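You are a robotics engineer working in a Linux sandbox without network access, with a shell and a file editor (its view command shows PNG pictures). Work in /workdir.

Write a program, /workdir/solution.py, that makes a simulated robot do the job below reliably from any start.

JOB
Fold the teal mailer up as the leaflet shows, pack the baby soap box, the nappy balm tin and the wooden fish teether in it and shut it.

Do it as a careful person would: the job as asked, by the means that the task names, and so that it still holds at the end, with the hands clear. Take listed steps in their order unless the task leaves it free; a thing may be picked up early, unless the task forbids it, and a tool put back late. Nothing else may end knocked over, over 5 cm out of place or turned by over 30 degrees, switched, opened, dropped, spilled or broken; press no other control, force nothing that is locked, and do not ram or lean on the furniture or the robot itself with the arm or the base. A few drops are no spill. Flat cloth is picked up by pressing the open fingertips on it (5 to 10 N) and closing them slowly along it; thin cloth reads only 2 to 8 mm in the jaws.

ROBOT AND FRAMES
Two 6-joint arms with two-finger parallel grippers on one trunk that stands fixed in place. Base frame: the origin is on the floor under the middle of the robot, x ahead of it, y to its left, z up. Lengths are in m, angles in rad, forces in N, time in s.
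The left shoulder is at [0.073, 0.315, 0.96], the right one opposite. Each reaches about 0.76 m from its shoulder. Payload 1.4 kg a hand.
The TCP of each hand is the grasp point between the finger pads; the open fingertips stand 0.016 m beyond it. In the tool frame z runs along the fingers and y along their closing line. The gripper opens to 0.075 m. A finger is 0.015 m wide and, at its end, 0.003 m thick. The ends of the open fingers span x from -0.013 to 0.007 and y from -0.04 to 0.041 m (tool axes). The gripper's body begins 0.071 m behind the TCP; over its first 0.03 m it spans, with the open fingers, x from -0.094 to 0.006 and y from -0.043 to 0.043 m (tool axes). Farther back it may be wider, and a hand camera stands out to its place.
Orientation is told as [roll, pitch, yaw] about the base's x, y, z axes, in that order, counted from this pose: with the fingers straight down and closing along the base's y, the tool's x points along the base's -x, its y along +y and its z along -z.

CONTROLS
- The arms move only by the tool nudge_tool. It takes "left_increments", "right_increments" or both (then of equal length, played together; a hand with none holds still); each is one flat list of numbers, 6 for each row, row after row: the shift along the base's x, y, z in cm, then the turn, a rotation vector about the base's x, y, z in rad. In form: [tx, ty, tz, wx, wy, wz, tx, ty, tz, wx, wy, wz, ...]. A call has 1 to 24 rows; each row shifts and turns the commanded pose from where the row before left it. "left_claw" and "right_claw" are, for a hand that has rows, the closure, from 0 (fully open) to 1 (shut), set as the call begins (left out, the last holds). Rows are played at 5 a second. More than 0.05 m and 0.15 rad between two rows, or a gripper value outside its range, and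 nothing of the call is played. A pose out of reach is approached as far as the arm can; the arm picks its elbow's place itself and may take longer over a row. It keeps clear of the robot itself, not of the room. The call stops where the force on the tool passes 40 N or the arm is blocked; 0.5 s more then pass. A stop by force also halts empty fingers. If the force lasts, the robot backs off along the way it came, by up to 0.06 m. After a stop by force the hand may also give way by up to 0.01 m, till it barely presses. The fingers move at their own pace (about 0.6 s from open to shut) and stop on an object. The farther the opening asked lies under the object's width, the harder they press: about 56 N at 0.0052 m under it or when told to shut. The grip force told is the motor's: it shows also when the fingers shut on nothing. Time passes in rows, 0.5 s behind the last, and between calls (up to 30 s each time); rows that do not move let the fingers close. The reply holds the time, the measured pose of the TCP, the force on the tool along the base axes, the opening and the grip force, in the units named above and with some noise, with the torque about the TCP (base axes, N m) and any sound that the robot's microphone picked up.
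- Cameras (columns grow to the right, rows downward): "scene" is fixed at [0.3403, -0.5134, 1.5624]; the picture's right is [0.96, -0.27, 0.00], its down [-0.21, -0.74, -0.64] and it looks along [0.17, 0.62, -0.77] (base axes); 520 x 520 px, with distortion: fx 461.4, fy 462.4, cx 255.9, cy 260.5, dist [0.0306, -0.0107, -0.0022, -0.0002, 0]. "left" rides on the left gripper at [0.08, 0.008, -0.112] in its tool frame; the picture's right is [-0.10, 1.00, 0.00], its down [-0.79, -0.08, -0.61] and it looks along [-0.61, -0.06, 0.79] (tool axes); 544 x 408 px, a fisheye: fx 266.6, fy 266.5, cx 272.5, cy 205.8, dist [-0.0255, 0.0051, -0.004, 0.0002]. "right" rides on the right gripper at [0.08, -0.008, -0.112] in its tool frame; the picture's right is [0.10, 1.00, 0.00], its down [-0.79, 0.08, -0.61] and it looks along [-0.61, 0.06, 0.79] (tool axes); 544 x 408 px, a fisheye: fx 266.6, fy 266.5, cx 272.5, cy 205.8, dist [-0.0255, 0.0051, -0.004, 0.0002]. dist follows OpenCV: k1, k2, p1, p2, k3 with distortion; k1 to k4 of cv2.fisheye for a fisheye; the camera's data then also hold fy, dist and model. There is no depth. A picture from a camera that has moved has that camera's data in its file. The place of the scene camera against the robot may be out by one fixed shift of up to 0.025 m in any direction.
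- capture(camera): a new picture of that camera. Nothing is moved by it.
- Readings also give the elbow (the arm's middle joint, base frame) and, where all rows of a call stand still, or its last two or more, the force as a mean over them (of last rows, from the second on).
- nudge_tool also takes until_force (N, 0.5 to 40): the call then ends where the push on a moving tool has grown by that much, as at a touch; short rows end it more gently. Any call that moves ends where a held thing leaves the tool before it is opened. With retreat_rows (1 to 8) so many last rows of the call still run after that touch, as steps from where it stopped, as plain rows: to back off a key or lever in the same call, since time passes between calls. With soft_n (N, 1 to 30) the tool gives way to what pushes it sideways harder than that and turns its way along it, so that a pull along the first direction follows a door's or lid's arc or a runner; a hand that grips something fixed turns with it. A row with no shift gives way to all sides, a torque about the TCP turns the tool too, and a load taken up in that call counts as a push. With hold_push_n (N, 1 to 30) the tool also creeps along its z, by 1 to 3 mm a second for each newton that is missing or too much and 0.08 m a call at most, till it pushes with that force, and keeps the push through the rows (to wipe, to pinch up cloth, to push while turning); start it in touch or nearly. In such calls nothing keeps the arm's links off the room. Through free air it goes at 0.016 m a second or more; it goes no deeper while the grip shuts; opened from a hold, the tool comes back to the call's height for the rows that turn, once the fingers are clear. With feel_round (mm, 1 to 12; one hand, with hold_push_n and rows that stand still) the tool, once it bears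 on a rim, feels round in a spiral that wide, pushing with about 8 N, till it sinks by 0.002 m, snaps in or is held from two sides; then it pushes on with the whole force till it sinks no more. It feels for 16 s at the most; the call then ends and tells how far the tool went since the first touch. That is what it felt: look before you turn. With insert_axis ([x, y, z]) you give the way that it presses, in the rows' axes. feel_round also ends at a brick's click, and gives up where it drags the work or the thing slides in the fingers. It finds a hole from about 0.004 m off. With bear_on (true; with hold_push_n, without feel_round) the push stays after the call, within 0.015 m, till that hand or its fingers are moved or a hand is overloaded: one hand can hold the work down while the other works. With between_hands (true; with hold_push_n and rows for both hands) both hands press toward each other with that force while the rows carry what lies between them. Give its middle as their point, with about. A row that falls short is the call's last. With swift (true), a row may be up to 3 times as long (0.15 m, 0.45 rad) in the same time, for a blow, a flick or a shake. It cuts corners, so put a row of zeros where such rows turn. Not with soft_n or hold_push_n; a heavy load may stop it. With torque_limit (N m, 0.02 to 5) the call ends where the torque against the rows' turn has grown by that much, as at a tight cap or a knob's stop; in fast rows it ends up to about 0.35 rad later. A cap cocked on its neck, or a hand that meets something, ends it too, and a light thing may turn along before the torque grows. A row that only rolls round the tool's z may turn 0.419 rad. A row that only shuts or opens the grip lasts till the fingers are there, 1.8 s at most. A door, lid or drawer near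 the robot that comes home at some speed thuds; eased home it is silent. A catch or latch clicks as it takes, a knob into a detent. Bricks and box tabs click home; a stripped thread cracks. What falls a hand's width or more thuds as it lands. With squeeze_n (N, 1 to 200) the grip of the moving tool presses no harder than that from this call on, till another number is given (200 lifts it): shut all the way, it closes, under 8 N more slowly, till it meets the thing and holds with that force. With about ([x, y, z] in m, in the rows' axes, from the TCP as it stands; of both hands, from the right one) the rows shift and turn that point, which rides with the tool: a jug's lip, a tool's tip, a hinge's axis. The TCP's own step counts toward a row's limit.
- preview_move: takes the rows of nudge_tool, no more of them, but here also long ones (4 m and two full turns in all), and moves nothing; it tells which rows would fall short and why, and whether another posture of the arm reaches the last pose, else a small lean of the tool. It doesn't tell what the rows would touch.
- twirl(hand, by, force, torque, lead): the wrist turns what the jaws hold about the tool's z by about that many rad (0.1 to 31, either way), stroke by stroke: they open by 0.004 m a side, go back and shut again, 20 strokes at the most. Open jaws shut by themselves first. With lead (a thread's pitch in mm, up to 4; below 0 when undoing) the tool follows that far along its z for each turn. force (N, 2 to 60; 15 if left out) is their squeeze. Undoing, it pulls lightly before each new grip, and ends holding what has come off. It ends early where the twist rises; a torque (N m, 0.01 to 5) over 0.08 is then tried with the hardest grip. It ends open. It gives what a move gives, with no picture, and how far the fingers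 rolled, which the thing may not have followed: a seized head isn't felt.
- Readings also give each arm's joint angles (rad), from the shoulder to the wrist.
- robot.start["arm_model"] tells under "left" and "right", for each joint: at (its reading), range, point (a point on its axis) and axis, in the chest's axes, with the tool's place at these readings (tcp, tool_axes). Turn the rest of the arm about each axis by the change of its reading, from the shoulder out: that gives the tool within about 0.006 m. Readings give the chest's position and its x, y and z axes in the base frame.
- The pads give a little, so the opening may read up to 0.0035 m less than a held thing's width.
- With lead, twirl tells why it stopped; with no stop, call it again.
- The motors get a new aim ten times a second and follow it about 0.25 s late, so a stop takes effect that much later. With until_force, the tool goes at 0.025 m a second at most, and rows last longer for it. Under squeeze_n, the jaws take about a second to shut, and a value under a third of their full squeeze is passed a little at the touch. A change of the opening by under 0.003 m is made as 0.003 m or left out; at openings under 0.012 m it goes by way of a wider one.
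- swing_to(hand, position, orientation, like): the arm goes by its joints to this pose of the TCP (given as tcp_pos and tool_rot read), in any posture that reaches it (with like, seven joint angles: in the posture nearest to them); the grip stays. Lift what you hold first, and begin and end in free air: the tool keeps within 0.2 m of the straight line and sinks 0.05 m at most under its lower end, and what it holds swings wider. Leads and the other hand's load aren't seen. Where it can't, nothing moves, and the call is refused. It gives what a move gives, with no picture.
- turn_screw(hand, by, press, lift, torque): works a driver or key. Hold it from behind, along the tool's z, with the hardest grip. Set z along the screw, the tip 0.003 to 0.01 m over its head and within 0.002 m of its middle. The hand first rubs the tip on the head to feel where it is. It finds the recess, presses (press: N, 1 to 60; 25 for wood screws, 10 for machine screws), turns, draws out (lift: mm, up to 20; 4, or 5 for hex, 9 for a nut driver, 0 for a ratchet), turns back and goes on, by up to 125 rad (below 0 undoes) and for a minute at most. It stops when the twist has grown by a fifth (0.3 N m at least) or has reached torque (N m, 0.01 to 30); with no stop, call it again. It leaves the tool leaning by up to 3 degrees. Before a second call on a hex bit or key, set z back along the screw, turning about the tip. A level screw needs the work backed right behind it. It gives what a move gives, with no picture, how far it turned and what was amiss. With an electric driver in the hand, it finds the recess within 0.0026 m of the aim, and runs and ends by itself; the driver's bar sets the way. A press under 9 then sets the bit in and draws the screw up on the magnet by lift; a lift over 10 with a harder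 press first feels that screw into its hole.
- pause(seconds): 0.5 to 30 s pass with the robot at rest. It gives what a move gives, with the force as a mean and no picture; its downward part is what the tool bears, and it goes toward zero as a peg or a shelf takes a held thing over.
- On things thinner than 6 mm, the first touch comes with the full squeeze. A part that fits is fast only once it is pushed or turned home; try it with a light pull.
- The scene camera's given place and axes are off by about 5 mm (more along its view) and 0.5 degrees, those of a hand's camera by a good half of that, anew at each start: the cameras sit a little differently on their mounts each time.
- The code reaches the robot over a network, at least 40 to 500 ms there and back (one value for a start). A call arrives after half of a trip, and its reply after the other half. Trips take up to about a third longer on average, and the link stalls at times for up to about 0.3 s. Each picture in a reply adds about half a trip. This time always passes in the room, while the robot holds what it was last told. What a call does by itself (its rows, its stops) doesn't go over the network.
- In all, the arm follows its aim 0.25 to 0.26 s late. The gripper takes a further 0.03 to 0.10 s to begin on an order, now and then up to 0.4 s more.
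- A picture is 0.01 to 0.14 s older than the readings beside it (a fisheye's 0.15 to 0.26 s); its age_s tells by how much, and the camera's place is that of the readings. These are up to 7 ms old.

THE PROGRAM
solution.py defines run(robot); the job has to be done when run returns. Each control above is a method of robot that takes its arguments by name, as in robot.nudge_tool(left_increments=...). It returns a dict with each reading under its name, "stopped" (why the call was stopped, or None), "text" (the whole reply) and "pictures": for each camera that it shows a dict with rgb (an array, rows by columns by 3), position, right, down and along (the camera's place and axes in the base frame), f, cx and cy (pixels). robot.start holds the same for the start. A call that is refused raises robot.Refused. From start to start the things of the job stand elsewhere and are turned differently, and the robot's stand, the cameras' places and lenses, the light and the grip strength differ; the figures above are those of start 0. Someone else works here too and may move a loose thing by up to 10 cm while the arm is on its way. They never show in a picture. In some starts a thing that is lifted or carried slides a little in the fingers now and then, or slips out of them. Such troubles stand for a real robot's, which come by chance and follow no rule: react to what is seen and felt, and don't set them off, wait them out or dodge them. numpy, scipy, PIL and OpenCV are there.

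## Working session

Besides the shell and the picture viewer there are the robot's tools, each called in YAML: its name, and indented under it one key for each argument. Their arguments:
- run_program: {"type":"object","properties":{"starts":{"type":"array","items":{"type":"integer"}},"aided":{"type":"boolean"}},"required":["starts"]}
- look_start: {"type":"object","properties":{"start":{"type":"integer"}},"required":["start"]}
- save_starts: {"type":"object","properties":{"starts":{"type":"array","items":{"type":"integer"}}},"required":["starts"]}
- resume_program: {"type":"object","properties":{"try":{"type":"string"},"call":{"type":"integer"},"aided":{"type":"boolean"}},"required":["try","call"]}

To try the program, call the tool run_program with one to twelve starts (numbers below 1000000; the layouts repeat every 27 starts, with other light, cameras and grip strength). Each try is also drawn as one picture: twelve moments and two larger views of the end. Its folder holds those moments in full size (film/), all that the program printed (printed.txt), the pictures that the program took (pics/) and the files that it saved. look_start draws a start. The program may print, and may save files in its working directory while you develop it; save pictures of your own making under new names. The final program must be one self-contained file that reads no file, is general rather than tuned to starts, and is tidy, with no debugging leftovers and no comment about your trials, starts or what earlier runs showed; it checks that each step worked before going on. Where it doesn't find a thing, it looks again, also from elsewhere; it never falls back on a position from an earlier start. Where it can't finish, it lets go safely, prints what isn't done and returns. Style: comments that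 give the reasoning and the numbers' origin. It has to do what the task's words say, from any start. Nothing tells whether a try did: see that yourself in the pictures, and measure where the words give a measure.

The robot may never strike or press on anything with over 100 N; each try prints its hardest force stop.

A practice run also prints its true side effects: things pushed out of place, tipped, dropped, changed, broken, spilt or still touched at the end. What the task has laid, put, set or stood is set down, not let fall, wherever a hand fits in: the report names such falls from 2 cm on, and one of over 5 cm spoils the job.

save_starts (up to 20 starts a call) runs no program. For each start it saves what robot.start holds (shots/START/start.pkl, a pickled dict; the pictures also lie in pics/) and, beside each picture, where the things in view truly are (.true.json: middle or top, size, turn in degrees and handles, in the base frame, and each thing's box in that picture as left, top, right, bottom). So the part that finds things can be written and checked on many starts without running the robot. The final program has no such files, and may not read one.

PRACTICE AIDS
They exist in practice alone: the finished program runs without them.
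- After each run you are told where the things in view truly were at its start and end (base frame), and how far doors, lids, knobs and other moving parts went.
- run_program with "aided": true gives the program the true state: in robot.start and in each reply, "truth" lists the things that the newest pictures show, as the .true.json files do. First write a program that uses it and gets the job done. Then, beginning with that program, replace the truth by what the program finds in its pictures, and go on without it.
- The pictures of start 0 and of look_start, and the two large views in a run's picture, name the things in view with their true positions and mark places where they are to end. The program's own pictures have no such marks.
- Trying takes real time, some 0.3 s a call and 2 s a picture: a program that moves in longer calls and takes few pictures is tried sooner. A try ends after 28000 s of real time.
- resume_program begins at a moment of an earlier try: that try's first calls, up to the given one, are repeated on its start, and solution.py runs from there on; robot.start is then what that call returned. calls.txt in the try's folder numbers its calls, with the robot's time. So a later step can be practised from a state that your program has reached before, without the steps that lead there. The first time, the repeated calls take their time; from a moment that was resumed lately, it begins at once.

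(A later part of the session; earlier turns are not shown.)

```bash
cd /workdir; cat src/dev.py src/x_all.py src/x_t.py tools/lg.py tools/sh.py tools/mont.py
```

```text
# ---- development only
import pickle, os, sys, traceback, time
np.set_printoptions(suppress=True, precision=2, linewidth=200)
TRUE={'front wall':'front','back wall':'back','lid':'lid','tuck flap':'tuck'}
for _s in ('right','left'):
    for _k,_v in (('front ear','front ear'),('back ear','back ear'),('outer wall','outer'),('wall top','top'),('inner wall','inner'),('lid wing','wing')): TRUE[_s+' '+_k]=_v+' '+_s
def short(n): return ''.join(w[0] for w in n.split()) if ' ' in n else n[:5]
class Spy:
    def __init__(s,robot):
        s.robot=robot; s.start=robot.start; s.Refused=robot.Refused; s.n=0; s.log=[]; s.ang={}; s.seen={}; s.box=None; s.tilt=0; s.items={}; s.last=robot.start; s.note(robot.start)
    def note(s,r):
        ang={}; piv={}; B=None
        for t in r.get('truth') or []:
            n=t['name'][12:]
            if t['name']=='teal mailer': B=on_table(*(1000*np.array(t['centre'][:2])),t['yaw']); s.tilt=t['tilt']
            elif n in TRUE and t['name'].startswith('teal'): ang[TRUE[n]]=t['now']; piv[TRUE[n]]=1000*np.array(t['pivot'])
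            elif 'yaw' in t and 'centre' in t: s.items[t['name'].split()[1]]=np.r_[1000*np.array(t['centre']),t['yaw'],t['tilt']]
        if B is not None and s.tilt<2:
            ks=[k for k in ('front','back','outer left','outer right') if k in piv]
            if len(ks)>2:
                A=np.array([[0,0]]+[PANELS[k][1][:2] for k in ks]); C=np.array([B[:2,3]]+[piv[k][:2] for k in ks]); y=np.degrees(np.angle((((C-C.mean(0))@[1,1j])*((A-A.mean(0))@[1,1j]).conj()).sum()))
                B=on_table(*(C.mean(0)-rz(y)[:2,:2]@A.mean(0)),y)
        if B is not None: s.box=B
        s.ang.update(ang); s.seen=ang
    def __getattr__(s,f):
        def call(**a):
            r=getattr(s.robot,f)(**a); s.n+=1; s.note(r)
            if f=='capture': s.log.append(dict(n=s.n,cam=a['camera'],pic=r['pictures'][a['camera']],r={k:v for k,v in s.last.items() if k not in('pictures','truth')},box=s.box,tilt=s.tilt,ang=dict(s.ang),seen=dict(s.seen),items=dict(s.items),tag=''))
            elif f!='preview_move':
                s.last=r; extra=[l for l in r['text'].split('\n') if not l.startswith(('time_s','left_','right_','chest','left joints','right joints','stops so far'))]
                if extra: say('   !',s.n,' | '.join(extra)[:200])
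            return r
        return call
_view=Rig.view
def _logged(s,hand):
    v=_view(s,hand); s.robot.log[-1].update(pose=v.pose,clear=np.packbits(v.clear),q=hand.joints(),mount=hand.mount,errors=hand.arm.errors.copy(),place=hand.place(),guess=(s.box,dict(s.angles)),tag=[f.name for f in traceback.extract_stack() if f.name not in('_logged','view','look','measure','_measure')][-1]); return v
Rig.view=_logged
def dump(spy):
    for l in spy.log:
        if not isinstance(l['pic']['rgb'],bytes): l['pic']=dict(l['pic'],rgb=cv2.imencode('.png',l['pic']['rgb'])[1].tobytes())
    pickle.dump(dict(start={k:v for k,v in spy.start.items() if k not in('pictures',)},log=spy.log),open('log.pkl','wb'))
# ---- staged runner with checkpoints
LOG=open('log.txt','w',buffering=1)
def say(*a): print(*a,file=LOG)
SPY=None
def gauge(M): return SPY.G@M
def rel(A,B):
    d=inverse(A)@B; return '(%.0f %.0f %.1f)'%(d[0,3],d[1,3],yaw_of(d))
def wrapf(owner,name,after):
    f=getattr(owner,name) if not isinstance(owner,dict) else owner[name]
    def g(*a,**k):
        r=f(*a,**k); after(r,*a,**k); return r
    g.__name__=name
    if isinstance(owner,dict): owner[name]=g
    else: setattr(owner,name,g)
def _sight(r,c,h,v):
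    if SPY.box is not None and c.blank is not None:
        if SPY.stage=='calibrate': SPY.G=c.blank@inverse(SPY.box)
        say('#%d sight'%SPY.n,h.name,r,'surprise %.0f'%c.surprise,'err',rel(gauge(SPY.box),c.blank),'mid',apply(c.blank,MIDDLE)[:2].round(),'yaw %.1f'%yaw_of(c.blank))
wrapf(Calibration,'sight',_sight)
def _seek(r,t,v,near,radius):
    x=SPY.items.get(t.name.split()[1]); say("#%d seek"%SPY.n,t.name.split()[1],radius,'%.2f'%r[0],r[1][:2,3].round(),'err',rel(gauge(on_table(x[0],x[1],x[3])),r[1]) if x is not None else '?')
wrapf(Thing,'seek',_seek)
wrapf(Hand,'touch',lambda r,h,M,n: say('#%d touch'%SPY.n,h.name,r[:3,3].round(1),'F',h.force().round()))
wrapf(globals(),'pick',lambda r,g,t,l: say('#%d picked'%SPY.n,t.name,r and round(r.opening(),1)))
wrapf(globals(),'release',lambda r,g: say('#%d released'%SPY.n))
def staged(robot,until=None,steps=None):
    global SPY
    SPY=spy=Spy(robot); spy.G=np.eye(4); first=0; r=robot.start; D='/workdir/v/st2/'; os.makedirs(D,exist_ok=True); t0=time.time()
    key=lambda r: np.r_[r['time_s']/2000,r['left_tcp_pos'],r['right_tcp_pos'],r['left_tool_rot'],r['right_tool_rot']]
    if r['time_s']>0:
        d,f=min((norm(np.array([float(x) for x in f[:-4].split('_')])-key(r)),f) for f in os.listdir(D)); say('resume',d)
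        stage,state,spy.G,spy.n,ang,spy.items,box=pickle.load(open(D+f,'rb')); spy.ang={**ang,**spy.ang}; spy.box=box if spy.box is None else spy.box
        rig=Rig.__new__(Rig); make=lambda c,d: (lambda o: (o.__dict__.update(d),o)[1])(c.__new__(c))
        rig.__dict__.update(state['rig']); rig.robot=spy; rig.reply=r; rig.left,rig.right=rig.hands=tuple(make(Hand,dict(h,rig=rig,arm=make(Arm,h['arm']))) for h in state['hands'])
        rig.calibration=make(Calibration,dict(state['cal'],hands=rig.hands)); rig.things=[make(Thing,t) for t in state['things']]
        first=[s.__name__ for s in STEPS].index(stage)
    else: rig=Rig(spy)
    try:
        for step in steps or STEPS[first:]:
            spy.stage=step.__name__
            if step is not STEPS[first] and not steps:
                rig.call('pause',seconds=.5)
                state=dict(rig={k:v for k,v in rig.__dict__.items() if k not in('robot','reply','left','right','hands','calibration','things')},hands=[dict({k:v for k,v in h.__dict__.items() if k!='rig'},arm=h.arm.__dict__) for h in rig.hands],cal={k:v for k,v in rig.calibration.__dict__.items() if k!='hands'},things=[t.__dict__ for t in rig.things])
                pickle.dump((step.__name__,state,spy.G,spy.n,spy.ang,spy.items,spy.box),open(D+'_'.join('%.4f'%x for x in key(rig.reply))+'.pkl','wb'))
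            say('==== %s at call %d, t=%.0f, real %.0f'%(step.__name__,spy.n,rig.reply['time_s'],time.time()-t0))
            if step.__name__==until: break
            attempt(rig,step,tries=TRIES)
        print('ok',spy.n)
    except Exception as e:
        say(traceback.format_exc()); print('FAILED in',spy.stage,spy.n,repr(e)[:150])
        for c in ('scene','left','right'): spy.capture(camera=c)
    dump(spy)
TRIES=1
def run(robot): staged(robot)
def test(rig):
    h=rig.left; S=SPY; t=rig.things[0]
    def where():
        S.capture(camera='scene'); x=S.items['soap']; t.pose=gauge(on_table(x[0],x[1],x[3])); say('soap',x)
    for lean,jaws,N in ((48,0,8),(40,30,6)):
        where(); M,way=pull_pose(h,t); az=np.degrees(np.arctan2(way[1],way[0])); M=pose(M[:3,3],az,lean)
        h.fly(shift(M,0,0,40),jaws=jaws); M=h.touch(M,N); S.capture(camera='left')
        for d in (8,16,24,32): h.move((shift(M,*d*way),(0,0,-N)),step=6); say(d,h.tip().round(),h.force().round())
        h.move(shift(h.goal(),0,0,40))
    where(); M,way=pull_pose(h,t); M=shift(M,*(-52*way+(0,0,-7)))
    h.fly(shift(M,0,0,40),jaws=25); h.move(M); say(h.tip().round(),h.force().round())
    for d in (20,40,60,80): h.move(shift(M,*d*way),step=6); say(d,h.tip().round(),h.force().round())
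    h.move(shift(h.goal(),0,0,40)); where()
def run(robot): staged(robot,steps=[test])
from core import *
import pickle,glob,time
np.set_printoptions(suppress=True,precision=3,linewidth=220)
def load(run):
    d=pickle.load(open(glob.glob('/workdir/runs/%s*/log.pkl'%run if '_' not in run else '/workdir/runs/%s/log.pkl'%run)[0],'rb'))
    for l in d['log']:
        if isinstance(l['pic']['rgb'],bytes): l['pic']['rgb']=cv2.imdecode(np.frombuffer(l['pic']['rgb'],np.uint8),1)
    return d['start'],d['log']
def view_of(l,pose=None):
    v=View(l['pic'],l['pose'] if pose is None else pose); v.clear=np.unpackbits(l['clear'])[:v.teal.size].reshape(v.teal.shape); return v
def draw(f,scale=1):
    v=f.view; im=v.rgb.copy(); im[v.clear==0]//=2
    if scale!=1: im=cv2.resize(im,None,fx=scale,fy=scale,interpolation=cv2.INTER_CUBIC)
    for p,m in zip(getattr(f,'pixels',[]),f.matched): cv2.circle(im,tuple(np.int32((p+.5)*scale)),1,(255,255,0) if m else (255,0,0),-1)
    return im
from lg import *
from mont import mont
import sys
st,log=load(sys.argv[1]); ns=eval('[%s]'%sys.argv[2]) if ':' not in sys.argv[2] else [l['n'] for l in log if int(sys.argv[2].split(':')[0])<=l['n']<=int(sys.argv[2].split(':')[1])]
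L=[l for l in log if l['n'] in ns]
mont([l['pic']['rgb'] for l in L],'../v/a.png',int(sys.argv[3]) if len(sys.argv)>3 else 3,['%d %s %s'%(l['n'],l['cam'],l['tag']) for l in L],float(sys.argv[4]) if len(sys.argv)>4 else 1)
import sys,pickle,numpy as np,cv2
def mont(ims,out,cols=3,labels=None,scale=1.0):
    h=max(i.shape[0] for i in ims); w=max(i.shape[1] for i in ims); rows=(len(ims)+cols-1)//cols
    W=np.zeros((rows*h,cols*w,3),np.uint8)
    for k,im in enumerate(ims):
        y,x=(k//cols)*h,(k%cols)*w; W[y:y+im.shape[0],x:x+im.shape[1]]=im
        if labels: cv2.putText(W,str(labels[k]),(x+4,y+16),0,0.55,(255,255,0),1,cv2.LINE_AA)
    if scale!=1: W=cv2.resize(W,None,fx=scale,fy=scale,interpolation=cv2.INTER_AREA if scale<1 else cv2.INTER_CUBIC)
    cv2.imwrite(out,W[...,::-1])
if __name__=='__main__':
    import glob
    d=glob.glob('/workdir/runs/%s*'%sys.argv[1])[0]
    L=pickle.load(open(d+'/log.pkl','rb'))
    idx=eval('list(range(len(L)))[%s]'%sys.argv[2]) if ':' in sys.argv[2] else eval('[%s]'%sys.argv[2])
    mont([L[i]['pic']['rgb'] for i in idx],'/workdir/v/a.png',int(sys.argv[3]) if len(sys.argv)>3 else 3,['%d %s'%(i,L[i]['tag']) for i in idx],float(sys.argv[4]) if len(sys.argv)>4 else 1)
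```

```bash
cd /workdir; cat tools/steps.py v/close_ok.py
```

```text
from mo import *
def park(h):
    M=at((230,-60,170),att(-70,15,10)); h.travel(M if h.name=='right' else mirror(M))
def frame(u,v,az): return T(Rz(az),(u,v,0))
def scoop(j,h,F,length,rise,R,n=10,keys=''):
    """F: frame on the hinge, x towards the free edge, z up; the edge is rubbed upward"""
    def P(a,r,z=0): a=np.radians(a); return T(F[:3,:3]@R,app(F,[r*np.cos(a),0,r*np.sin(a)+z]))
    def f(a,n): a=np.radians(a); return F[:3,:3]@[-n*np.cos(a),0,-n*np.sin(a)]
    h.travel(P(0,length+9,40),op=0); z=h.touch(P(0,length+9),3)[2,3]
    h.move((P(0,length-2,z),f(0,3)+[0,0,-3]),step=3); j.say('edge',h); r=(inv(F)@h.now())[0,3]
    h.goal=P(0,r,z); h.move((P(0,r,z),f(0,n)+[0,0,-2])); j.say('loaded',h)
    h.move(*[(P(a,r,z),f(a,n)) for a in np.linspace(0,rise,6)[1:]],step=3); j.say('lifted',h,keys)
    h.move(P(rise,r+10,z),step=6); h.move(P(rise,r+14,z+20))
def polar(F,a,r,R,y=0): a=np.radians(a); return T(F[:3,:3]@R,app(F,[r*np.cos(a),y,r*np.sin(a)]))
def tilt(phi): return T(p=(0,54,0))@T(Rx(-phi))@T(p=(0,-54,0))
def PF(F,lean=30,u=45,r=36): return panel('F',dict(F=F))@at((u,-54-r,0),att(0,lean,-90))
def WG(B,lid,w,back,d=20): return panel('wR',dict(B=B,lid=lid,wR=w))@at((92.3+d+12,168,0),att(-90,back,90))@T(p=(0,0,12))
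def rebase(j,Mb):
    j.Mnow=Mb; j.sync()
def place(x,y,yaw): return T(rz(np.radians(yaw)),(x,y,.74))
def sd(h,M): return M if h.name=='right' else mirror(M)
def EF(a,F=90,r=36,z=22,off=-4): return at(app(panel('eFR',dict(F=F,eFR=a)),(99.8+r,-54-z,off)),att(-90,np.interp(a,[0,165],[25,-5]),45))
def EB(a,B=90,r=36,z=22,off=-4):
    k=[0,45,90,135,165]; return at(app(panel('eBR',dict(B=B,eBR=a)),(99.8+r,54+z,off)),att(-90,np.interp(a,k,[0,10,25,40,45]),np.interp(a,k,[48,46,40,25,20])))
def CH(o,t,i,side,op=0,s=38,v=-10,back=15,off=-3):
    """inner finger's tip on the inner wall's outer face, s from its hinge"""
    p=app(panel('iR',dict(oR=o,tR=t,iR=i)),(168.1+s,v,off)); R=att(-90,back,side)
    return T(R,p+R[:,1]*np.sign(R[0,1])*op/2)
def ST(u,z,v=-10,back=20,side=0): return at((u,v,z),att(-90,back,side))
def ears(j,h,B=78):
    S=lambda M: sd(h,M); s=h.name[0].upper(); K='F B eF%s eB%s'%(s,s)
    h.travel(S(shift(EF(-25),20,0,70)),op=0); h.move(S(EF(-25)),step=15)
    h.move(*[S(EF(x)) for x in np.linspace(0,172,9)],step=10); j.snap('scene'); j.say('front',h,K)
    h.move(S(EF(130)),S(EF(100)),S(EF(75)),S(shift(EF(70),20,0,60)),step=15); j.snap('scene'); j.sync()
    h.travel(S(at((180,40,80),att(-90,5,45))),S(shift(EB(-45,B,z=26,r=36),40,15,30))); h.move(S(EB(-45,B,z=26,r=36)),step=15); j.snap(h.name); j.say('at',h,K)
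    h.move(*[S(EB(x,B+4)) for x in np.linspace(-25,172,11)],step=10); j.snap('scene'); j.say('back',h,K)
    h.move(S(EB(130,B)),S(EB(100,B)),S(EB(70,B)),step=15); j.snap('scene'); j.say('off',h,K)
def upright(j,h):
    S=lambda M: sd(h,M); A=att(-90,0,60)
    h.move(S(at((135,45,40),A)),S(at((135,85,40),A)),S(at((85,83,45),A)),step=15); h.move(S(at((85,62,46),A)),(S(at((85,58,46),A)),(0,-3,0)),step=6); j.snap('scene'); j.say('push',h,'F B lid')
    h.move(S(at((85,64,46),A)),step=2); j.snap('scene'); j.say('ease',h,'F B lid'); h.move(S(at((85,74,45),A)),step=2); j.snap('scene'); j.say('ease',h,'F B lid'); h.move(S(at((140,78,55),A)),step=15); j.snap('scene'); j.say('up',h,'F B lid')
def chain(j,h,g):
    S=lambda M: sd(h,M); s=h.name[0].upper(); K='F B eF{0} eB{0} o{0} t{0} i{0}'.format(s); sg=1 if s=='R' else -1
    G=T(g.goal[:3,:3],g.tip()); g.goal=G; Hd=lambda ph: T(p=(-sg*105,0,0))@T(Ry(-sg*ph))@T(p=(sg*105,0,0))@G
    h.travel(S(at((250,-10,70),att(-90,10,45)))); h.move(S(at((242,-10,7),att(-90,10,45))))
    g.move((Hd(4),(0,0,-10)),(Hd(8),(0,0,-10))); j.snap('scene'); j.snap(h.name,'rolled'); j.say('rolled',g,K); print([ (t['centre'],t['tilt']) for t in j.log[-1]['truth'] if t['name']=='teal mailer'])
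    h.move(S(at((208,-10,7),att(-90,10,45))),S(at((208,-10,17),att(-90,10,45)))); g.move((Hd(4),(0,0,-10)),(Hd(0),(0,0,-20))); j.snap('scene'); j.say('flat',g,K); j.sync()
    h.move(S(CH(25,0,0,45)),S(CH(40,0,0,40))); j.snap('scene'); j.say('40',h,K)
    h.move(S(CH(55,0,0,30,44)),op=44,step=7)
    h.move(S(CH(75,0,0,25,44)),S(CH(92,0,0,20,44))); j.snap('scene'); j.say('90',h,K)
    def see(tag): j.snap('scene'); j.say(tag,h,K)
    h.move(S(CH(92,0,0,30,44,8)))
    h.move(S(CH(92,30,0,25,44,8)),S(CH(92,60,3,15,44,8)),S(CH(90,90,8,5,44,8)),S(CH(90,130,10,0,44,8)),step=3); see('t')
    h.move(S(CH(90,115,20,0,44,20)),S(CH(90,100,40,0,44,34)),step=5); see('s34')
    finish(j,h)
def finish(j,h):
    S=lambda M: sd(h,M); s=h.name[0].upper(); K='F B eF{0} eB{0} o{0} t{0} i{0}'.format(s); sg=1 if s=='R' else -1
    def see(tag): j.snap('scene'); j.say(tag,h,K)
    h.move(S(ST(83,22))); h.move(S(ST(91,20)),op=27,step=4); see('27')
    for u,op in ((96,17),(100,10)):
        h.move(S(ST(u,20)),op=op,step=4)
    see('10'); print(j.r[h.name+'_opening']); p=h.tip(); j.snap(h.name,'squeezed')
    h.grip(26); see('open'); h.move(at(p+[0,0,64],att(-90,20,0)),step=20); h.grip(2); see('up')
    P=h.touch(at((p[0]-sg*1,0,64),att(-90,10,0)),12); see('12')
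    h.move((P,(0,0,-22))); see('22'); h.move(shift(P,0,0,30)); see('off')
def swap(j,h,g):
    """h takes the front wall from g"""
    g.grip(24); g.back(50); park(g); j.snap('scene'); j.sync()
    G=lambda r: sd(h,PF(88,r=r)); h.travel(G(95),op=30); h.move(G(36)); h.grip(0); print(j.r[h.name+'_opening']); h.touch(G(36),10); j.snap('scene'); j.say('held',h,'F B'); j.sync()
def front(j,L,R,pv=85,B=80):
    K='B lid wR F'
    R.travel(at((190,-30,190),att(0,25,-20)),op=64); j.snap('scene'); j.sync(); j.say('free',R,K)
    def D(phi): return T(p=(0,pv,0))@T(Rx(-phi))@T(p=(0,-pv,0))
    A=att(180,15,45); A2=att(180,25,20)
    def lidp(phi,off,A,lid=-27): return T(A,(D(phi)@panel('lid',dict(B=B,lid=lid))@[0,190,off,1])[:3])
    L.move(shift(L.goal,0,0,12)); L.travel(at((0,10,90),A),lidp(0,45,A)); L.move(*[lidp(p,3,interp(T(A),T(A2),p/45)[:3,:3]) for p in (0,10,20,30,45)],step=8); j.snap('scene','tip'); j.say('tipped',L,K)
    print([ (t['centre'],t['tilt']) for t in j.log[-1]['truth'] if t['name']=='teal mailer'])
    G=lambda k: D(45)@PF(0,30,45,32+k)
    R.travel(G(60)); j.snap('right','prefork'); R.move(G(0)); j.snap('right','fork'); R.grip(0); print(j.r['right_opening']); j.snap('scene','pinch'); j.say('pinch',R,K)
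    if j.r['right_opening']<.001: raise Abort()
    L.back(50); L.travel(at((-200,30,200),att(200,20,20)))
    rebase(j,place(.41,0,-90)); H=lambda phi,F,z=0,r=36: shift(tilt(phi)@PF(F,r=r),0,0,z)
    R.move(H(45,0,25),H(35,25,20),H(22,55,12),H(8,80,8),H(0,90,12)); j.snap('scene','F'); j.say('F',R,K)
    P=R.touch(H(0,90),8); r=P[2,3]-1.4; print('r',r)
    R.move((H(0,105,r=r),(0,2,-8)),(H(0,118,r=r),(0,4,-8)),step=6); j.say('over',R,K)
    R.move((H(0,90,r=r),(0,0,-10))); j.snap('scene','held'); j.snap('left','held'); j.say('held',R,K+' eBR eBL')
def settle(h,n):
    h.goal=h.now(); h.f=-h.force(); f=n; p=h.tip()
    for k in range(5):
        M=T(h.goal[:3,:3],np.r_[p[:2],h.tip()[2]]); h.move((M,(0,0,-f))); print('  settle',np.round(h.tip()),np.round(h.force()))
        e=n-h.force()[2]
        if abs(e)<3: break
        f=np.clip(f+.6*e,n-8,n+10)
def item(j,name):
    j.snap('scene')
    for l in j.log[::-1]:
        for t in l['truth']:
            if t['name']==name: return 1000*app(inv(j.Mb),t['centre']),t['yaw']-np.degrees(np.arctan2(j.Mb[1,0],j.Mb[0,0]))
    j.snap('left'); j.snap('right'); return item(j,name)
def pack(j,h,name,u,az=-90,lean=28):
    h.travel(shift(h.goal,0,0,max(0,110-h.goal[2,3])))
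    for k in range(2):
        p,a=item(j,name); p[2]=5
        b,lean=max([(b,l) for l in (28,0) for b in (range(0,360,15) if 'tin' in name else (a,a+180))],key=lambda x:min(.3+x[1]/1000,h.reach(at(p,att(*x)),at(p+[0,0,100],att(*x)))))
        G=at(p,att(b,lean)); print(name,np.round(p),round(b),h.reach(G)); h.fly(shift(G,0,0,70),op=75); j.snap(h.name,'item')
    h.move(G,step=15); h.grip(0,squeeze_n=20); print(j.r[h.name+'_opening']); w=1000*j.r[h.name+'_opening']
    h.travel(shift(G,0,0,100))
    if lean<18:
        p=np.array([-230 if h.name=='left' else 230,-10,5]); G=at(p,att(az,lean)); h.fly(shift(G,0,0,80)); h.move(G,step=15); h.grip(w+14); lean=28; G=at(p,att(az,lean)); h.move(G); h.grip(0); h.travel(shift(G,0,0,100))
    D=at((u,3,10),att(az,lean)); h.fly(sd(h,at((240,-40,110),att(az,lean)))); h.travel(shift(D,0,-30,100)); j.snap(h.name,'over'); j.sync(); h.move(shift(D,0,0,70)); h.move(D,step=15); j.say('down',h); h.grip(w+12,squeeze_n=200); h.move(shift(D,0,0,60),shift(D,0,-30,100),step=20); j.snap(h.name,'placed'); print(item(j,name))
def LF(lid): return panel('lid',dict(B=89,lid=lid))@T(p=(0,111.9,0))
def LP(lid,u,s,n,back=60,skew=0): return LF(lid)@at((u,s,n),Ry(-skew)@att(0,back,90))
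def WS(w,op,lid=8,d=38,s=58,back=62,skew=0):
    a=np.radians(w); M=LP(lid,92.3+d*np.cos(a)+3*np.sin(a),s,d*np.sin(a)-3*np.cos(a),back,skew); y=M[:3,1]*np.sign(M[:3,1]@LF(lid)[:3,2])
    return shift(M,*(-y*op/2))
def TK(t,lid=8,u=20,a=40):
    return at(app(panel('tuck',dict(B=89,lid=lid,tuck=t)),(u,216.6+a,-3)),att(-90,np.interp(t,[0,60,130],[15,20,45]),15))
def wallhold(j,h,n=14):
    M=sd(h,at((100,-22,61),att(-90,10,35))); h.fly(shift(M,0,0,40),op=0); h.touch(M,n)
def wing(j,h,pinch):
    S=lambda M: sd(h,M); K='lid wL wR tuck'
    h.fly(S(WS(-14,50,d=80)),op=50); h.move(S(WS(-28,50,d=40))); j.snap(h.name,'wing0'); j.say('behind',h,K)
    h.move(*[S(WS(w,50)) for w in (0,25,50,75,100)]); j.snap('scene'); j.say('w100',h,K)
    h.move(S(WS(125,50)),S(WS(145,50))); j.snap('scene'); j.say('w145',h,K)
    h.move(S(LP(8,66,54,6,62)),op=16,step=5); j.snap('scene'); j.say('op16',h,K)
    if pinch: h.move(S(LP(8,76,52,2,62))); h.grip(0); print(j.r[h.name+'_opening']); j.snap('scene'); j.say('pinch',h,K)
def unwing(j,h):
    S=lambda M: sd(h,M); h.move(S(LP(8,84,56,14,62)),op=44); h.move(S(LP(8,125,70,20,62)),S(LP(8,170,100,30,62))); j.snap('scene'); j.say('free',h,'lid wL wR tuck')
def AP(lid,op,back=25,side=0,u=25,s=78):
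    """rear finger's tip on the lid's back, s from its hinge"""
    R=att(0,back,side); y=R[:,1]*np.sign(R[1,1]); return T(R,app(LF(lid),(u,s,-3))-y*op/2)
def TQ(lid,t,a=42,u=25):
    """finger tip on the tuck's back"""
    return at(app(panel('tuck',dict(B=89,lid=lid,tuck=t)),(u,216.6+a,-3)),att(0,25,np.interp(lid+t,[0,60,130,185],[-3,-8,-25,-35])))
def lead(j,h,path,normal,f,tag,K,tol=5,top=10):
    """closed loop along path; the force is kept in the panel's axes"""
    for M,N in zip(path,normal):
        for _ in range(3):
            f=N.T@h.follow(M,N@f,top=top)
            if np.linalg.norm(h.e)<tol: break
        j.snap('scene'); j.say('%s e=%s f=%s'%(tag,np.round(h.e),np.round(f,1)),h,K)
    return f
def TN(lid,t): return panel('tuck',dict(B=89,lid=lid,tuck=t))[:3,:3]
def TP(lid,t,u=15,a=12,back=25): return panel('tuck',dict(B=89,lid=lid,tuck=t))@at((u,216.6+a,0),att(0,back,90))
def toppinch(j,h,K='lid wL wR tuck'):
    S=lambda M: sd(h,M); j.snap('scene'); j.sync(); lid=j.ang['lid']; t=j.ang['tuck']; tt=max(t,10-lid)
    mid=app(panel('tuck',dict(B=89,lid=lid,tuck=t)),(25,216.6+30,0)); G=TP(lid,tt,25,12,30); G=shift(G,0,mid[1]-app(TP(lid,tt,25,30,30),(0,0,0))[1],0)
    h.fly(S(G@T(p=(0,0,-65))),op=64); h.move(S(G),step=15); j.snap(h.name,'fork'); j.say('fork',h,K)
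    h.move(S(TP(lid,tt,25,12,30)),op=20); h.grip(0); print(j.r[h.name+'_opening']); j.snap('scene'); j.say('pinch',h,K)
    f=h.follow(S(TP(8,0,25,12,30)),np.zeros(3)); f=h.follow(h.goal,f); j.snap('scene'); j.say('up',h,K); return f
def letgo(j,h):
    h.grip(30); h.back(70)
def CL(lid,t,a,b,u=25):
    """both tips astride the corner: a down the tuck, b down the lid"""
    p=app(LF(lid),(u,104.7-b,-2)); q=app(panel('tuck',dict(B=89,lid=lid,tuck=t)),(u,216.6+a,-2)); d=p-q
    return at((p+q)/2,att(0,25,-np.degrees(np.arctan2(d[2],d[1])))),np.linalg.norm(d)
def LQ(lid,s=92,u=25): return at(app(LF(lid),(u,s,-3)),att(0,25,np.interp(lid,[0,40,80],[8,8,0])))
import sys; sys.path.insert(0,'/workdir/tools')
from steps import *
@guarded
def run(j,L,R):
    j.snap('scene'); j.sync(); K='lid wL wR tuck'
    def see(tag,h=R): j.snap('scene'); j.say(tag,h,K)
    lid=j.ang['lid']
    M,op=CL(lid,67,42,30); print(op); R.move(shift(M,0,0,45),op=75); R.move(shift(M,0,-4,0)); see('on'); f=np.zeros(3)
    for l,t,a,b in ((42,75,40,30),(42,90,38,30),(43,108,37,30),(45,125,36,30),(52,125,36,30),(59,123,35,30),(66,118,32,30)):
        M,op=CL(l,t,a,b); R.move((M,f),op=op,step=6)
        for _ in range(3):
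            f=R.follow(M,f,top=5)
            if np.linalg.norm(R.e)<4: break
        see('%d %d op%d e=%s f=%s'%(l,t,op,np.round(R.e),np.round(f,1)))
    j.snap('right'); j.snap('left')
    R.move(AP(69,50,side=-15,s=75),op=50,step=6); see('open'); R.move(AP(72,70,side=0,s=75),op=70,step=6); see('open')
    for l in (80,90): R.move(AP(l,70,s=78),step=6); see('down')
    R.move((R.goal,(0,0,-10))); see('press'); R.move(shift(R.goal,0,0,60)); see('off'); L.move(shift(L.goal,-10,0,60)); j.call('pause',seconds=5); see('end'); j.snap('right')
```

```bash
cd /workdir; cat tools/mo.py
```

```text
"""motion layer, second version: poses in the box frame in mm, z = 0 on the table"""
from dev import *
HZ=1.4
def Rx(a): return rod((1,0,0),np.radians(a))
def Ry(a): return rod((0,1,0),np.radians(a))
def Rz(a): return rod((0,0,1),np.radians(a))
def att(cam,back=0,side=0): return Rz(cam)@Rx(-side)@Ry(back)@np.diag([1.,-1,-1])
def at(tip,R,off=0):
    """frame at the finger tip; off: shift of that tip from the hand's middle along tool y"""
    return T(R,np.array(tip,float)-R[:,1]*off)
MIR=np.diag([-1.,1,1,1]); FLY=np.diag([1.,-1,1,1])
def mirror(M): return MIR@M@FLY
def panel(n,ang):
    F=frames({k:np.radians(v) for k,v in ang.items()})[n]; return T(F[:3,:3],F[:3,3]*1000+[0,0,HZ])
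TIPT=np.array([.002,0,.0165])
KP=np.array([300,400,350,16,15,11.]); FLEX=np.array([.001,.0011,.0011,.005,.005,.005])
class Hand:
    def __init__(s,job,name,st):
        s.job=job; s.name=name; s.arm=Arm(st,name); s.cal=calib9()[name]; s.bias=np.zeros(3); s.op=1000*job.r[name+'_opening']; s.reset()
    def reset(s):
        s.cmd=pose_of(s.job.r,s.name); s.q=q_of(s.job.r,s.name); s.goal=s.now(); s.f=np.zeros(3)
    def now(s):
        a=s.arm; M=pose_of(s.job.r,s.name); q,_=a.ik(M,q_of(s.job.r,s.name)); A,pts,axs,_=a.fk(q,True); F=s.job.Mb[:3,:3]@s.force()
        load=np.cross(axs,app(A,TIPT)-pts)@F*np.clip(np.linalg.norm(F)/3-1,0,1)
        W=inv(s.job.Mb)@a.fk(q+dq_of(a,s.cal,q)+FLEX*load)
        return T(W[:3,:3],1000*app(W,TIPT))
    def tip(s): return s.now()[:3,3]
    def force(s): return s.job.Mb[:3,:3].T@np.array(s.job.r.get(s.name+'_mean force',s.job.r[s.name+'_wrist_force']))
    def command(s,M,f):
        a=s.arm; W=s.job.Mb@T(M[:3,:3],M[:3,3]/1000); t=W[:3,3].copy(); W[:3,3]-=W[:3,:3]@TIPT
        qt,e=a.solve(W)
        if e<-.1: print('  unreachable',s.name,np.round(M[:3,3]),np.round(qt,2),round(e,3)); raise Abort()
        s.q=q=qt
        for _ in range(2): q=qt-dq_of(a,s.cal,q)
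        A,pts,axs,_=a.fk(q,True); C=a.fk(q+np.cross(axs,t-pts)@(s.job.Mb[:3,:3]@f)*(1/KP+FLEX)); C[:3,3]-=s.bias
        return C
    def rows(s,keys,step):
        out=[]
        for k in keys:
            M,f=k if isinstance(k,tuple) else (k,(0,0,0)); f=np.array(f,float); A=s.goal
            n=int(max(1,np.ceil(np.linalg.norm(M[:3,3]-A[:3,3])/step),np.ceil(np.linalg.norm(lg(M[:3,:3]@A[:3,:3].T))/min(.12,step*.012)),np.ceil(np.linalg.norm(f-s.f)/5)))
            out+=[s.command(interp(A,M,(i+1)/n),s.f+(f-s.f)*(i+1)/n) for i in range(n)]; s.goal=M; s.f=f
        return out
    def move(s,*keys,step=10,op=None,**kw): return s.job.play({s:s.rows(keys,step)},{s:op},**kw)
    def travel(s,*keys,op=None):
        s.move(*keys,step=35,op=op); e=pose_of(s.job.r,s.name)[:3,3]-s.cmd[:3,3]; s.bias+=.3*(e-s.bias)
    def world(s,M): W=s.job.Mb@T(M[:3,:3],M[:3,3]/1000); W[:3,3]-=W[:3,:3]@TIPT; return W
    def reach(s,*Ms):
        out=[]
        for M in Ms:
            W=s.world(M); P=app(W,[[.08,0,-.112],[-.044,0,-.19],[-.09,0,-.08]]); out+=[s.arm.solve(W)[1],8*np.maximum(P[:,0]-.19,P[:,2]-.92).min()]
        return min(out)
    def fly(s,M,op=None):
        q0=s.arm.solve(s.world(s.goal))[0]; q1=s.arm.solve(s.world(M))[0]; n=int(np.abs(q1-q0).max()/.3)+1; keys=[]; z=min(s.goal[2,3],M[2,3])
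        for i in range(1,n):
            W=inv(s.job.Mb)@s.arm.fk(q0+(q1-q0)*i/n); K=T(W[:3,:3],1000*app(W,TIPT)); K[2,3]=max(K[2,3],z); keys.append(K)
        s.travel(*keys,M,op=op)
    def swing(s,M):
        C=s.command(M,np.zeros(3)); C[:3,3]+=s.bias; s.bias*=0
        s.job.call('swing_to',hand=s.name,position=[float(x) for x in C[:3,3]],orientation=[float(x) for x in to_rpy(C[:3,:3])]); s.cmd=C; s.goal=M; s.f=np.zeros(3); s.job.keep()
        print('  swing',np.round(1000*(pose_of(s.job.r,s.name)-C)[:3,3],1))
    def grip(s,op,**kw): return s.job.play({s:[s.cmd]},{s:op},**kw)
    def touch(s,M,n,deep=14):
        """down on to M in small steps, then press with n; returns the contact as measured"""
        s.move(shift(M,0,0,5),step=10); f0=min(2,s.force()[2])
        for d in np.arange(2,-deep,-2.5):
            s.move(shift(M,0,0,d))
            if s.force()[2]>max(7,f0+6): break
        P=T(M[:3,:3],s.tip()); s.goal=P; s.f=-s.force(); s.move((P,(0,0,-n)))
        print('  touch',np.round(P[:3,3],1),np.round(s.tip(),1),np.round(s.force())); return P
    def give(s):
        A,pts,axs,_=s.arm.fk(s.q,True); Jm=np.cross(axs,app(A,TIPT)-pts)@s.job.Mb[:3,:3]
        return 1000*Jm.T@(Jm*(1/KP+FLEX)[:,None])
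    def follow(s,M,f,step=8,gain=.8,top=14):
        s.move((M,f),step=step); e=M[:3,3]-s.tip(); f=f+gain*np.linalg.solve(s.give()+1.0*np.eye(3),e)
        s.e=e; return f*min(1,top/np.linalg.norm(f))
    def preview(s,*Ms):
        q=s.q; A=s.cmd; rows=[]
        for M in Ms:
            B=s.command(M,np.zeros(3)); rows+=list(100*(B[:3,3]-A[:3,3]))+list(lg(B[:3,:3]@A[:3,:3].T)); A=B
        out=np.round(s.q,1); s.q=q
        return out,s.job.robot.preview_move(**{s.name+'_increments':[float(x) for x in rows]})['text']
    def back(s,d,step=12,op=None):
        M=s.goal; s.move(T(M[:3,:3],M[:3,3]-M[:3,2]*d),step=step,op=op)
def shift(M,*d): return T(M[:3,:3],M[:3,3]+d)
class Job:
    def __init__(s,robot,start=9):
        st=pickle.load(open('/workdir/shots/%d/start.pkl'%start,'rb')); s.robot=robot; s.r=robot.start; s.log=[]; s.trace=[]; s.ang={k:0. for k in HINGES}; s.n=0
        s.Mb=None; s.truth(s.r); s.Mb=T(rz(-np.pi/2),(.38,0,.74)) if s.Mb is None else s.Mb; s.L=Hand(s,'left',st); s.R=Hand(s,'right',st)
        if s.r['time_s']>0:
            me=np.r_[s.r['time_s']/2000,s.r['left_tcp_pos'],s.r['right_tcp_pos']]
            d,f=min((np.linalg.norm(np.array([float(x) for x in f[:-4].split('_')])/[2000,1,1,1,1,1,1]-me),f) for f in os.listdir('/workdir/v/states')); print('state',f,round(d,4),s.r['time_s'])
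            if d<.003:
                s.Mb,ang,hs=pickle.load(open('/workdir/v/states/'+f,'rb')); s.ang={**ang,**s.seen}; s.Mnow=getattr(s,'Mnow',s.Mb)
                for h,d in zip((s.L,s.R),hs): h.__dict__.update(d)
            else: print('NO STATE')
    def key(s): return '/workdir/v/states/%.1f_%s.pkl'%(s.r['time_s'],'_'.join('%.4f'%x for x in list(s.r['left_tcp_pos'])+list(s.r['right_tcp_pos'])))
    def keep(s): pickle.dump((s.Mb,s.ang,[{k:getattr(h,k) for k in('cmd','q','goal','f','bias','op')} for h in(s.L,s.R)]),open(s.key(),'wb'))
    def truth(s,r):
        Mb,ang=true_state(r.get('truth')); s.ang.update(ang); s.seen=ang
        if Mb is not None:
            Mb[2,3]=.74; s.Mnow=Mb
            if s.Mb is None: s.Mb=Mb
    def sync(s):
        D=inv(s.Mnow)@s.Mb; D[:3,3]*=1000; s.Mb=s.Mnow
        for h in (s.L,s.R): h.goal=D@h.goal
    def call(s,f,**a):
        s.r=getattr(s.robot,f)(**a); s.n+=1; s.truth(s.r)
        extra=[l for l in s.r['text'].split('\n') if not l.startswith(('time_s','left_','right_','chest','left joints','right joints','stops so far'))]
        if extra: print('  !',extra)
        return extra
    def play(s,paths,ops={},**kw):
        import re
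        W={}
        for h,p in paths.items():
            rows=[]; A=h.cmd
            for B in p:
                m=int(max(1,np.ceil(np.linalg.norm((B-A)[:3,3])/.03),np.ceil(np.linalg.norm(lg(B[:3,:3]@A[:3,:3].T))/.125))); rows+=[interp(A,B,(i+1)/m) for i in range(m)]; A=B
            W[h]=rows
        n=max(len(r) for r in W.values()); k=0
        while k<n:
            a={}; e=min(n,k+24)
            for h,rows in W.items():
                inc=[]
                for i in range(k,e):
                    A=h.cmd; B=h.cmd=rows[min(i,len(rows)-1)]; d=np.r_[100*(B-A)[:3,3],lg(B[:3,:3]@A[:3,:3].T)]
                    inc+=[float(x) for x in d]
                a[h.name+'_increments']=inc
                if ops.get(h) is not None: a[h.name+'_claw']=1-ops[h]/75; h.op=ops[h]
            extra=s.call('nudge_tool',**a,**kw); k0=k; k=e
            if s.r['stopped'] and 'held thing left' in s.r['text']:
                k=k0+int(re.search(r'stopped in row (\d+)',s.r['text']).group(1))-1
                for h in (s.L,s.R):
                    W.setdefault(h,[h.cmd]*(k+1))
                    h.cmd=pose_of(s.r,h.name); B=W[h][min(k,len(W[h])-1)]
                    if np.linalg.norm((B-h.cmd)[:3,3])>.045 or np.linalg.norm(lg(B[:3,:3]@h.cmd[:3,:3].T))>.14: W[h].insert(k,interp(h.cmd,B,.5))
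                n=max(len(r) for r in W.values())
            elif s.r['stopped'] or any('short' in l for l in extra):
                for h in (s.L,s.R): h.reset()
                raise Abort()
        s.keep(); s.trace+=[(h.name,h.cmd,h.f.copy(),{k:v for k,v in s.r.items() if k.startswith(h.name)}) for h in paths]
    def true_tip(s,h):
        s.call('pause',seconds=.5); s.snap(h.name); p=s.log[-1]['pic']; x=h.cal; M=pose_of(s.r,h.name); X=inv(M)@cam_pose(p)@T(rv(x[3:6]),x[:3])
        N=h.now(); W=s.Mb@T(N[:3,:3],N[:3,3]/1000-N[:3,:3]@TIPT); Mb=shift(s.Mnow,0,0,.0014)
        C,r,ok,H,m,P=fit_cam(with_pose(p,W@X),Mb,(14,10,6,4,3,2)); return np.round(1000*app(inv(s.Mb)@C@inv(X),TIPT),1),int(ok.sum())
    def snap(s,c,tag=''):
        r=s.robot.capture(camera=c); s.n+=1; s.truth(r)
        s.log.append(dict(tag=tag,cam=c,pic=r['pictures'][c],r={k:v for k,v in s.r.items() if k not in('pictures','text')},truth=r.get('truth'),ang=dict(s.ang),Mb=s.Mnow))
    def say(s,tag,h=None,keys=''):
        d=inv(s.Mb)@s.Mnow
        print('#%d'%s.n,tag,*([np.round(h.tip()).astype(int),'F',np.round(h.force()).astype(int)] if h else []),' '.join('%s=%s'%(k,round(s.seen[k]) if k in s.seen else '?') for k in keys.split()),'box',np.round(1000*d[:2,3]).astype(int),round(np.degrees(np.arctan2(d[1,0],d[0,0]))))
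def guarded(f):
    def run(robot):
        j=Job(robot)
        try: f(j,j.L,j.R)
        except Abort:
            import traceback; print('ABORT at',[(os.path.basename(x.filename),x.lineno) for x in traceback.extract_tb(sys.exc_info()[2]) if 'solution' in x.filename or 'steps' in x.filename])
            for c in ('scene','left','right'): j.snap(c,'abort')
        print('calls',j.n,{k:round(v) for k,v in j.ang.items() if abs(v)>1})
        pickle.dump(j.log,open('log.pkl','wb')); pickle.dump(j.trace,open('trace.pkl','wb'))
    return run
```

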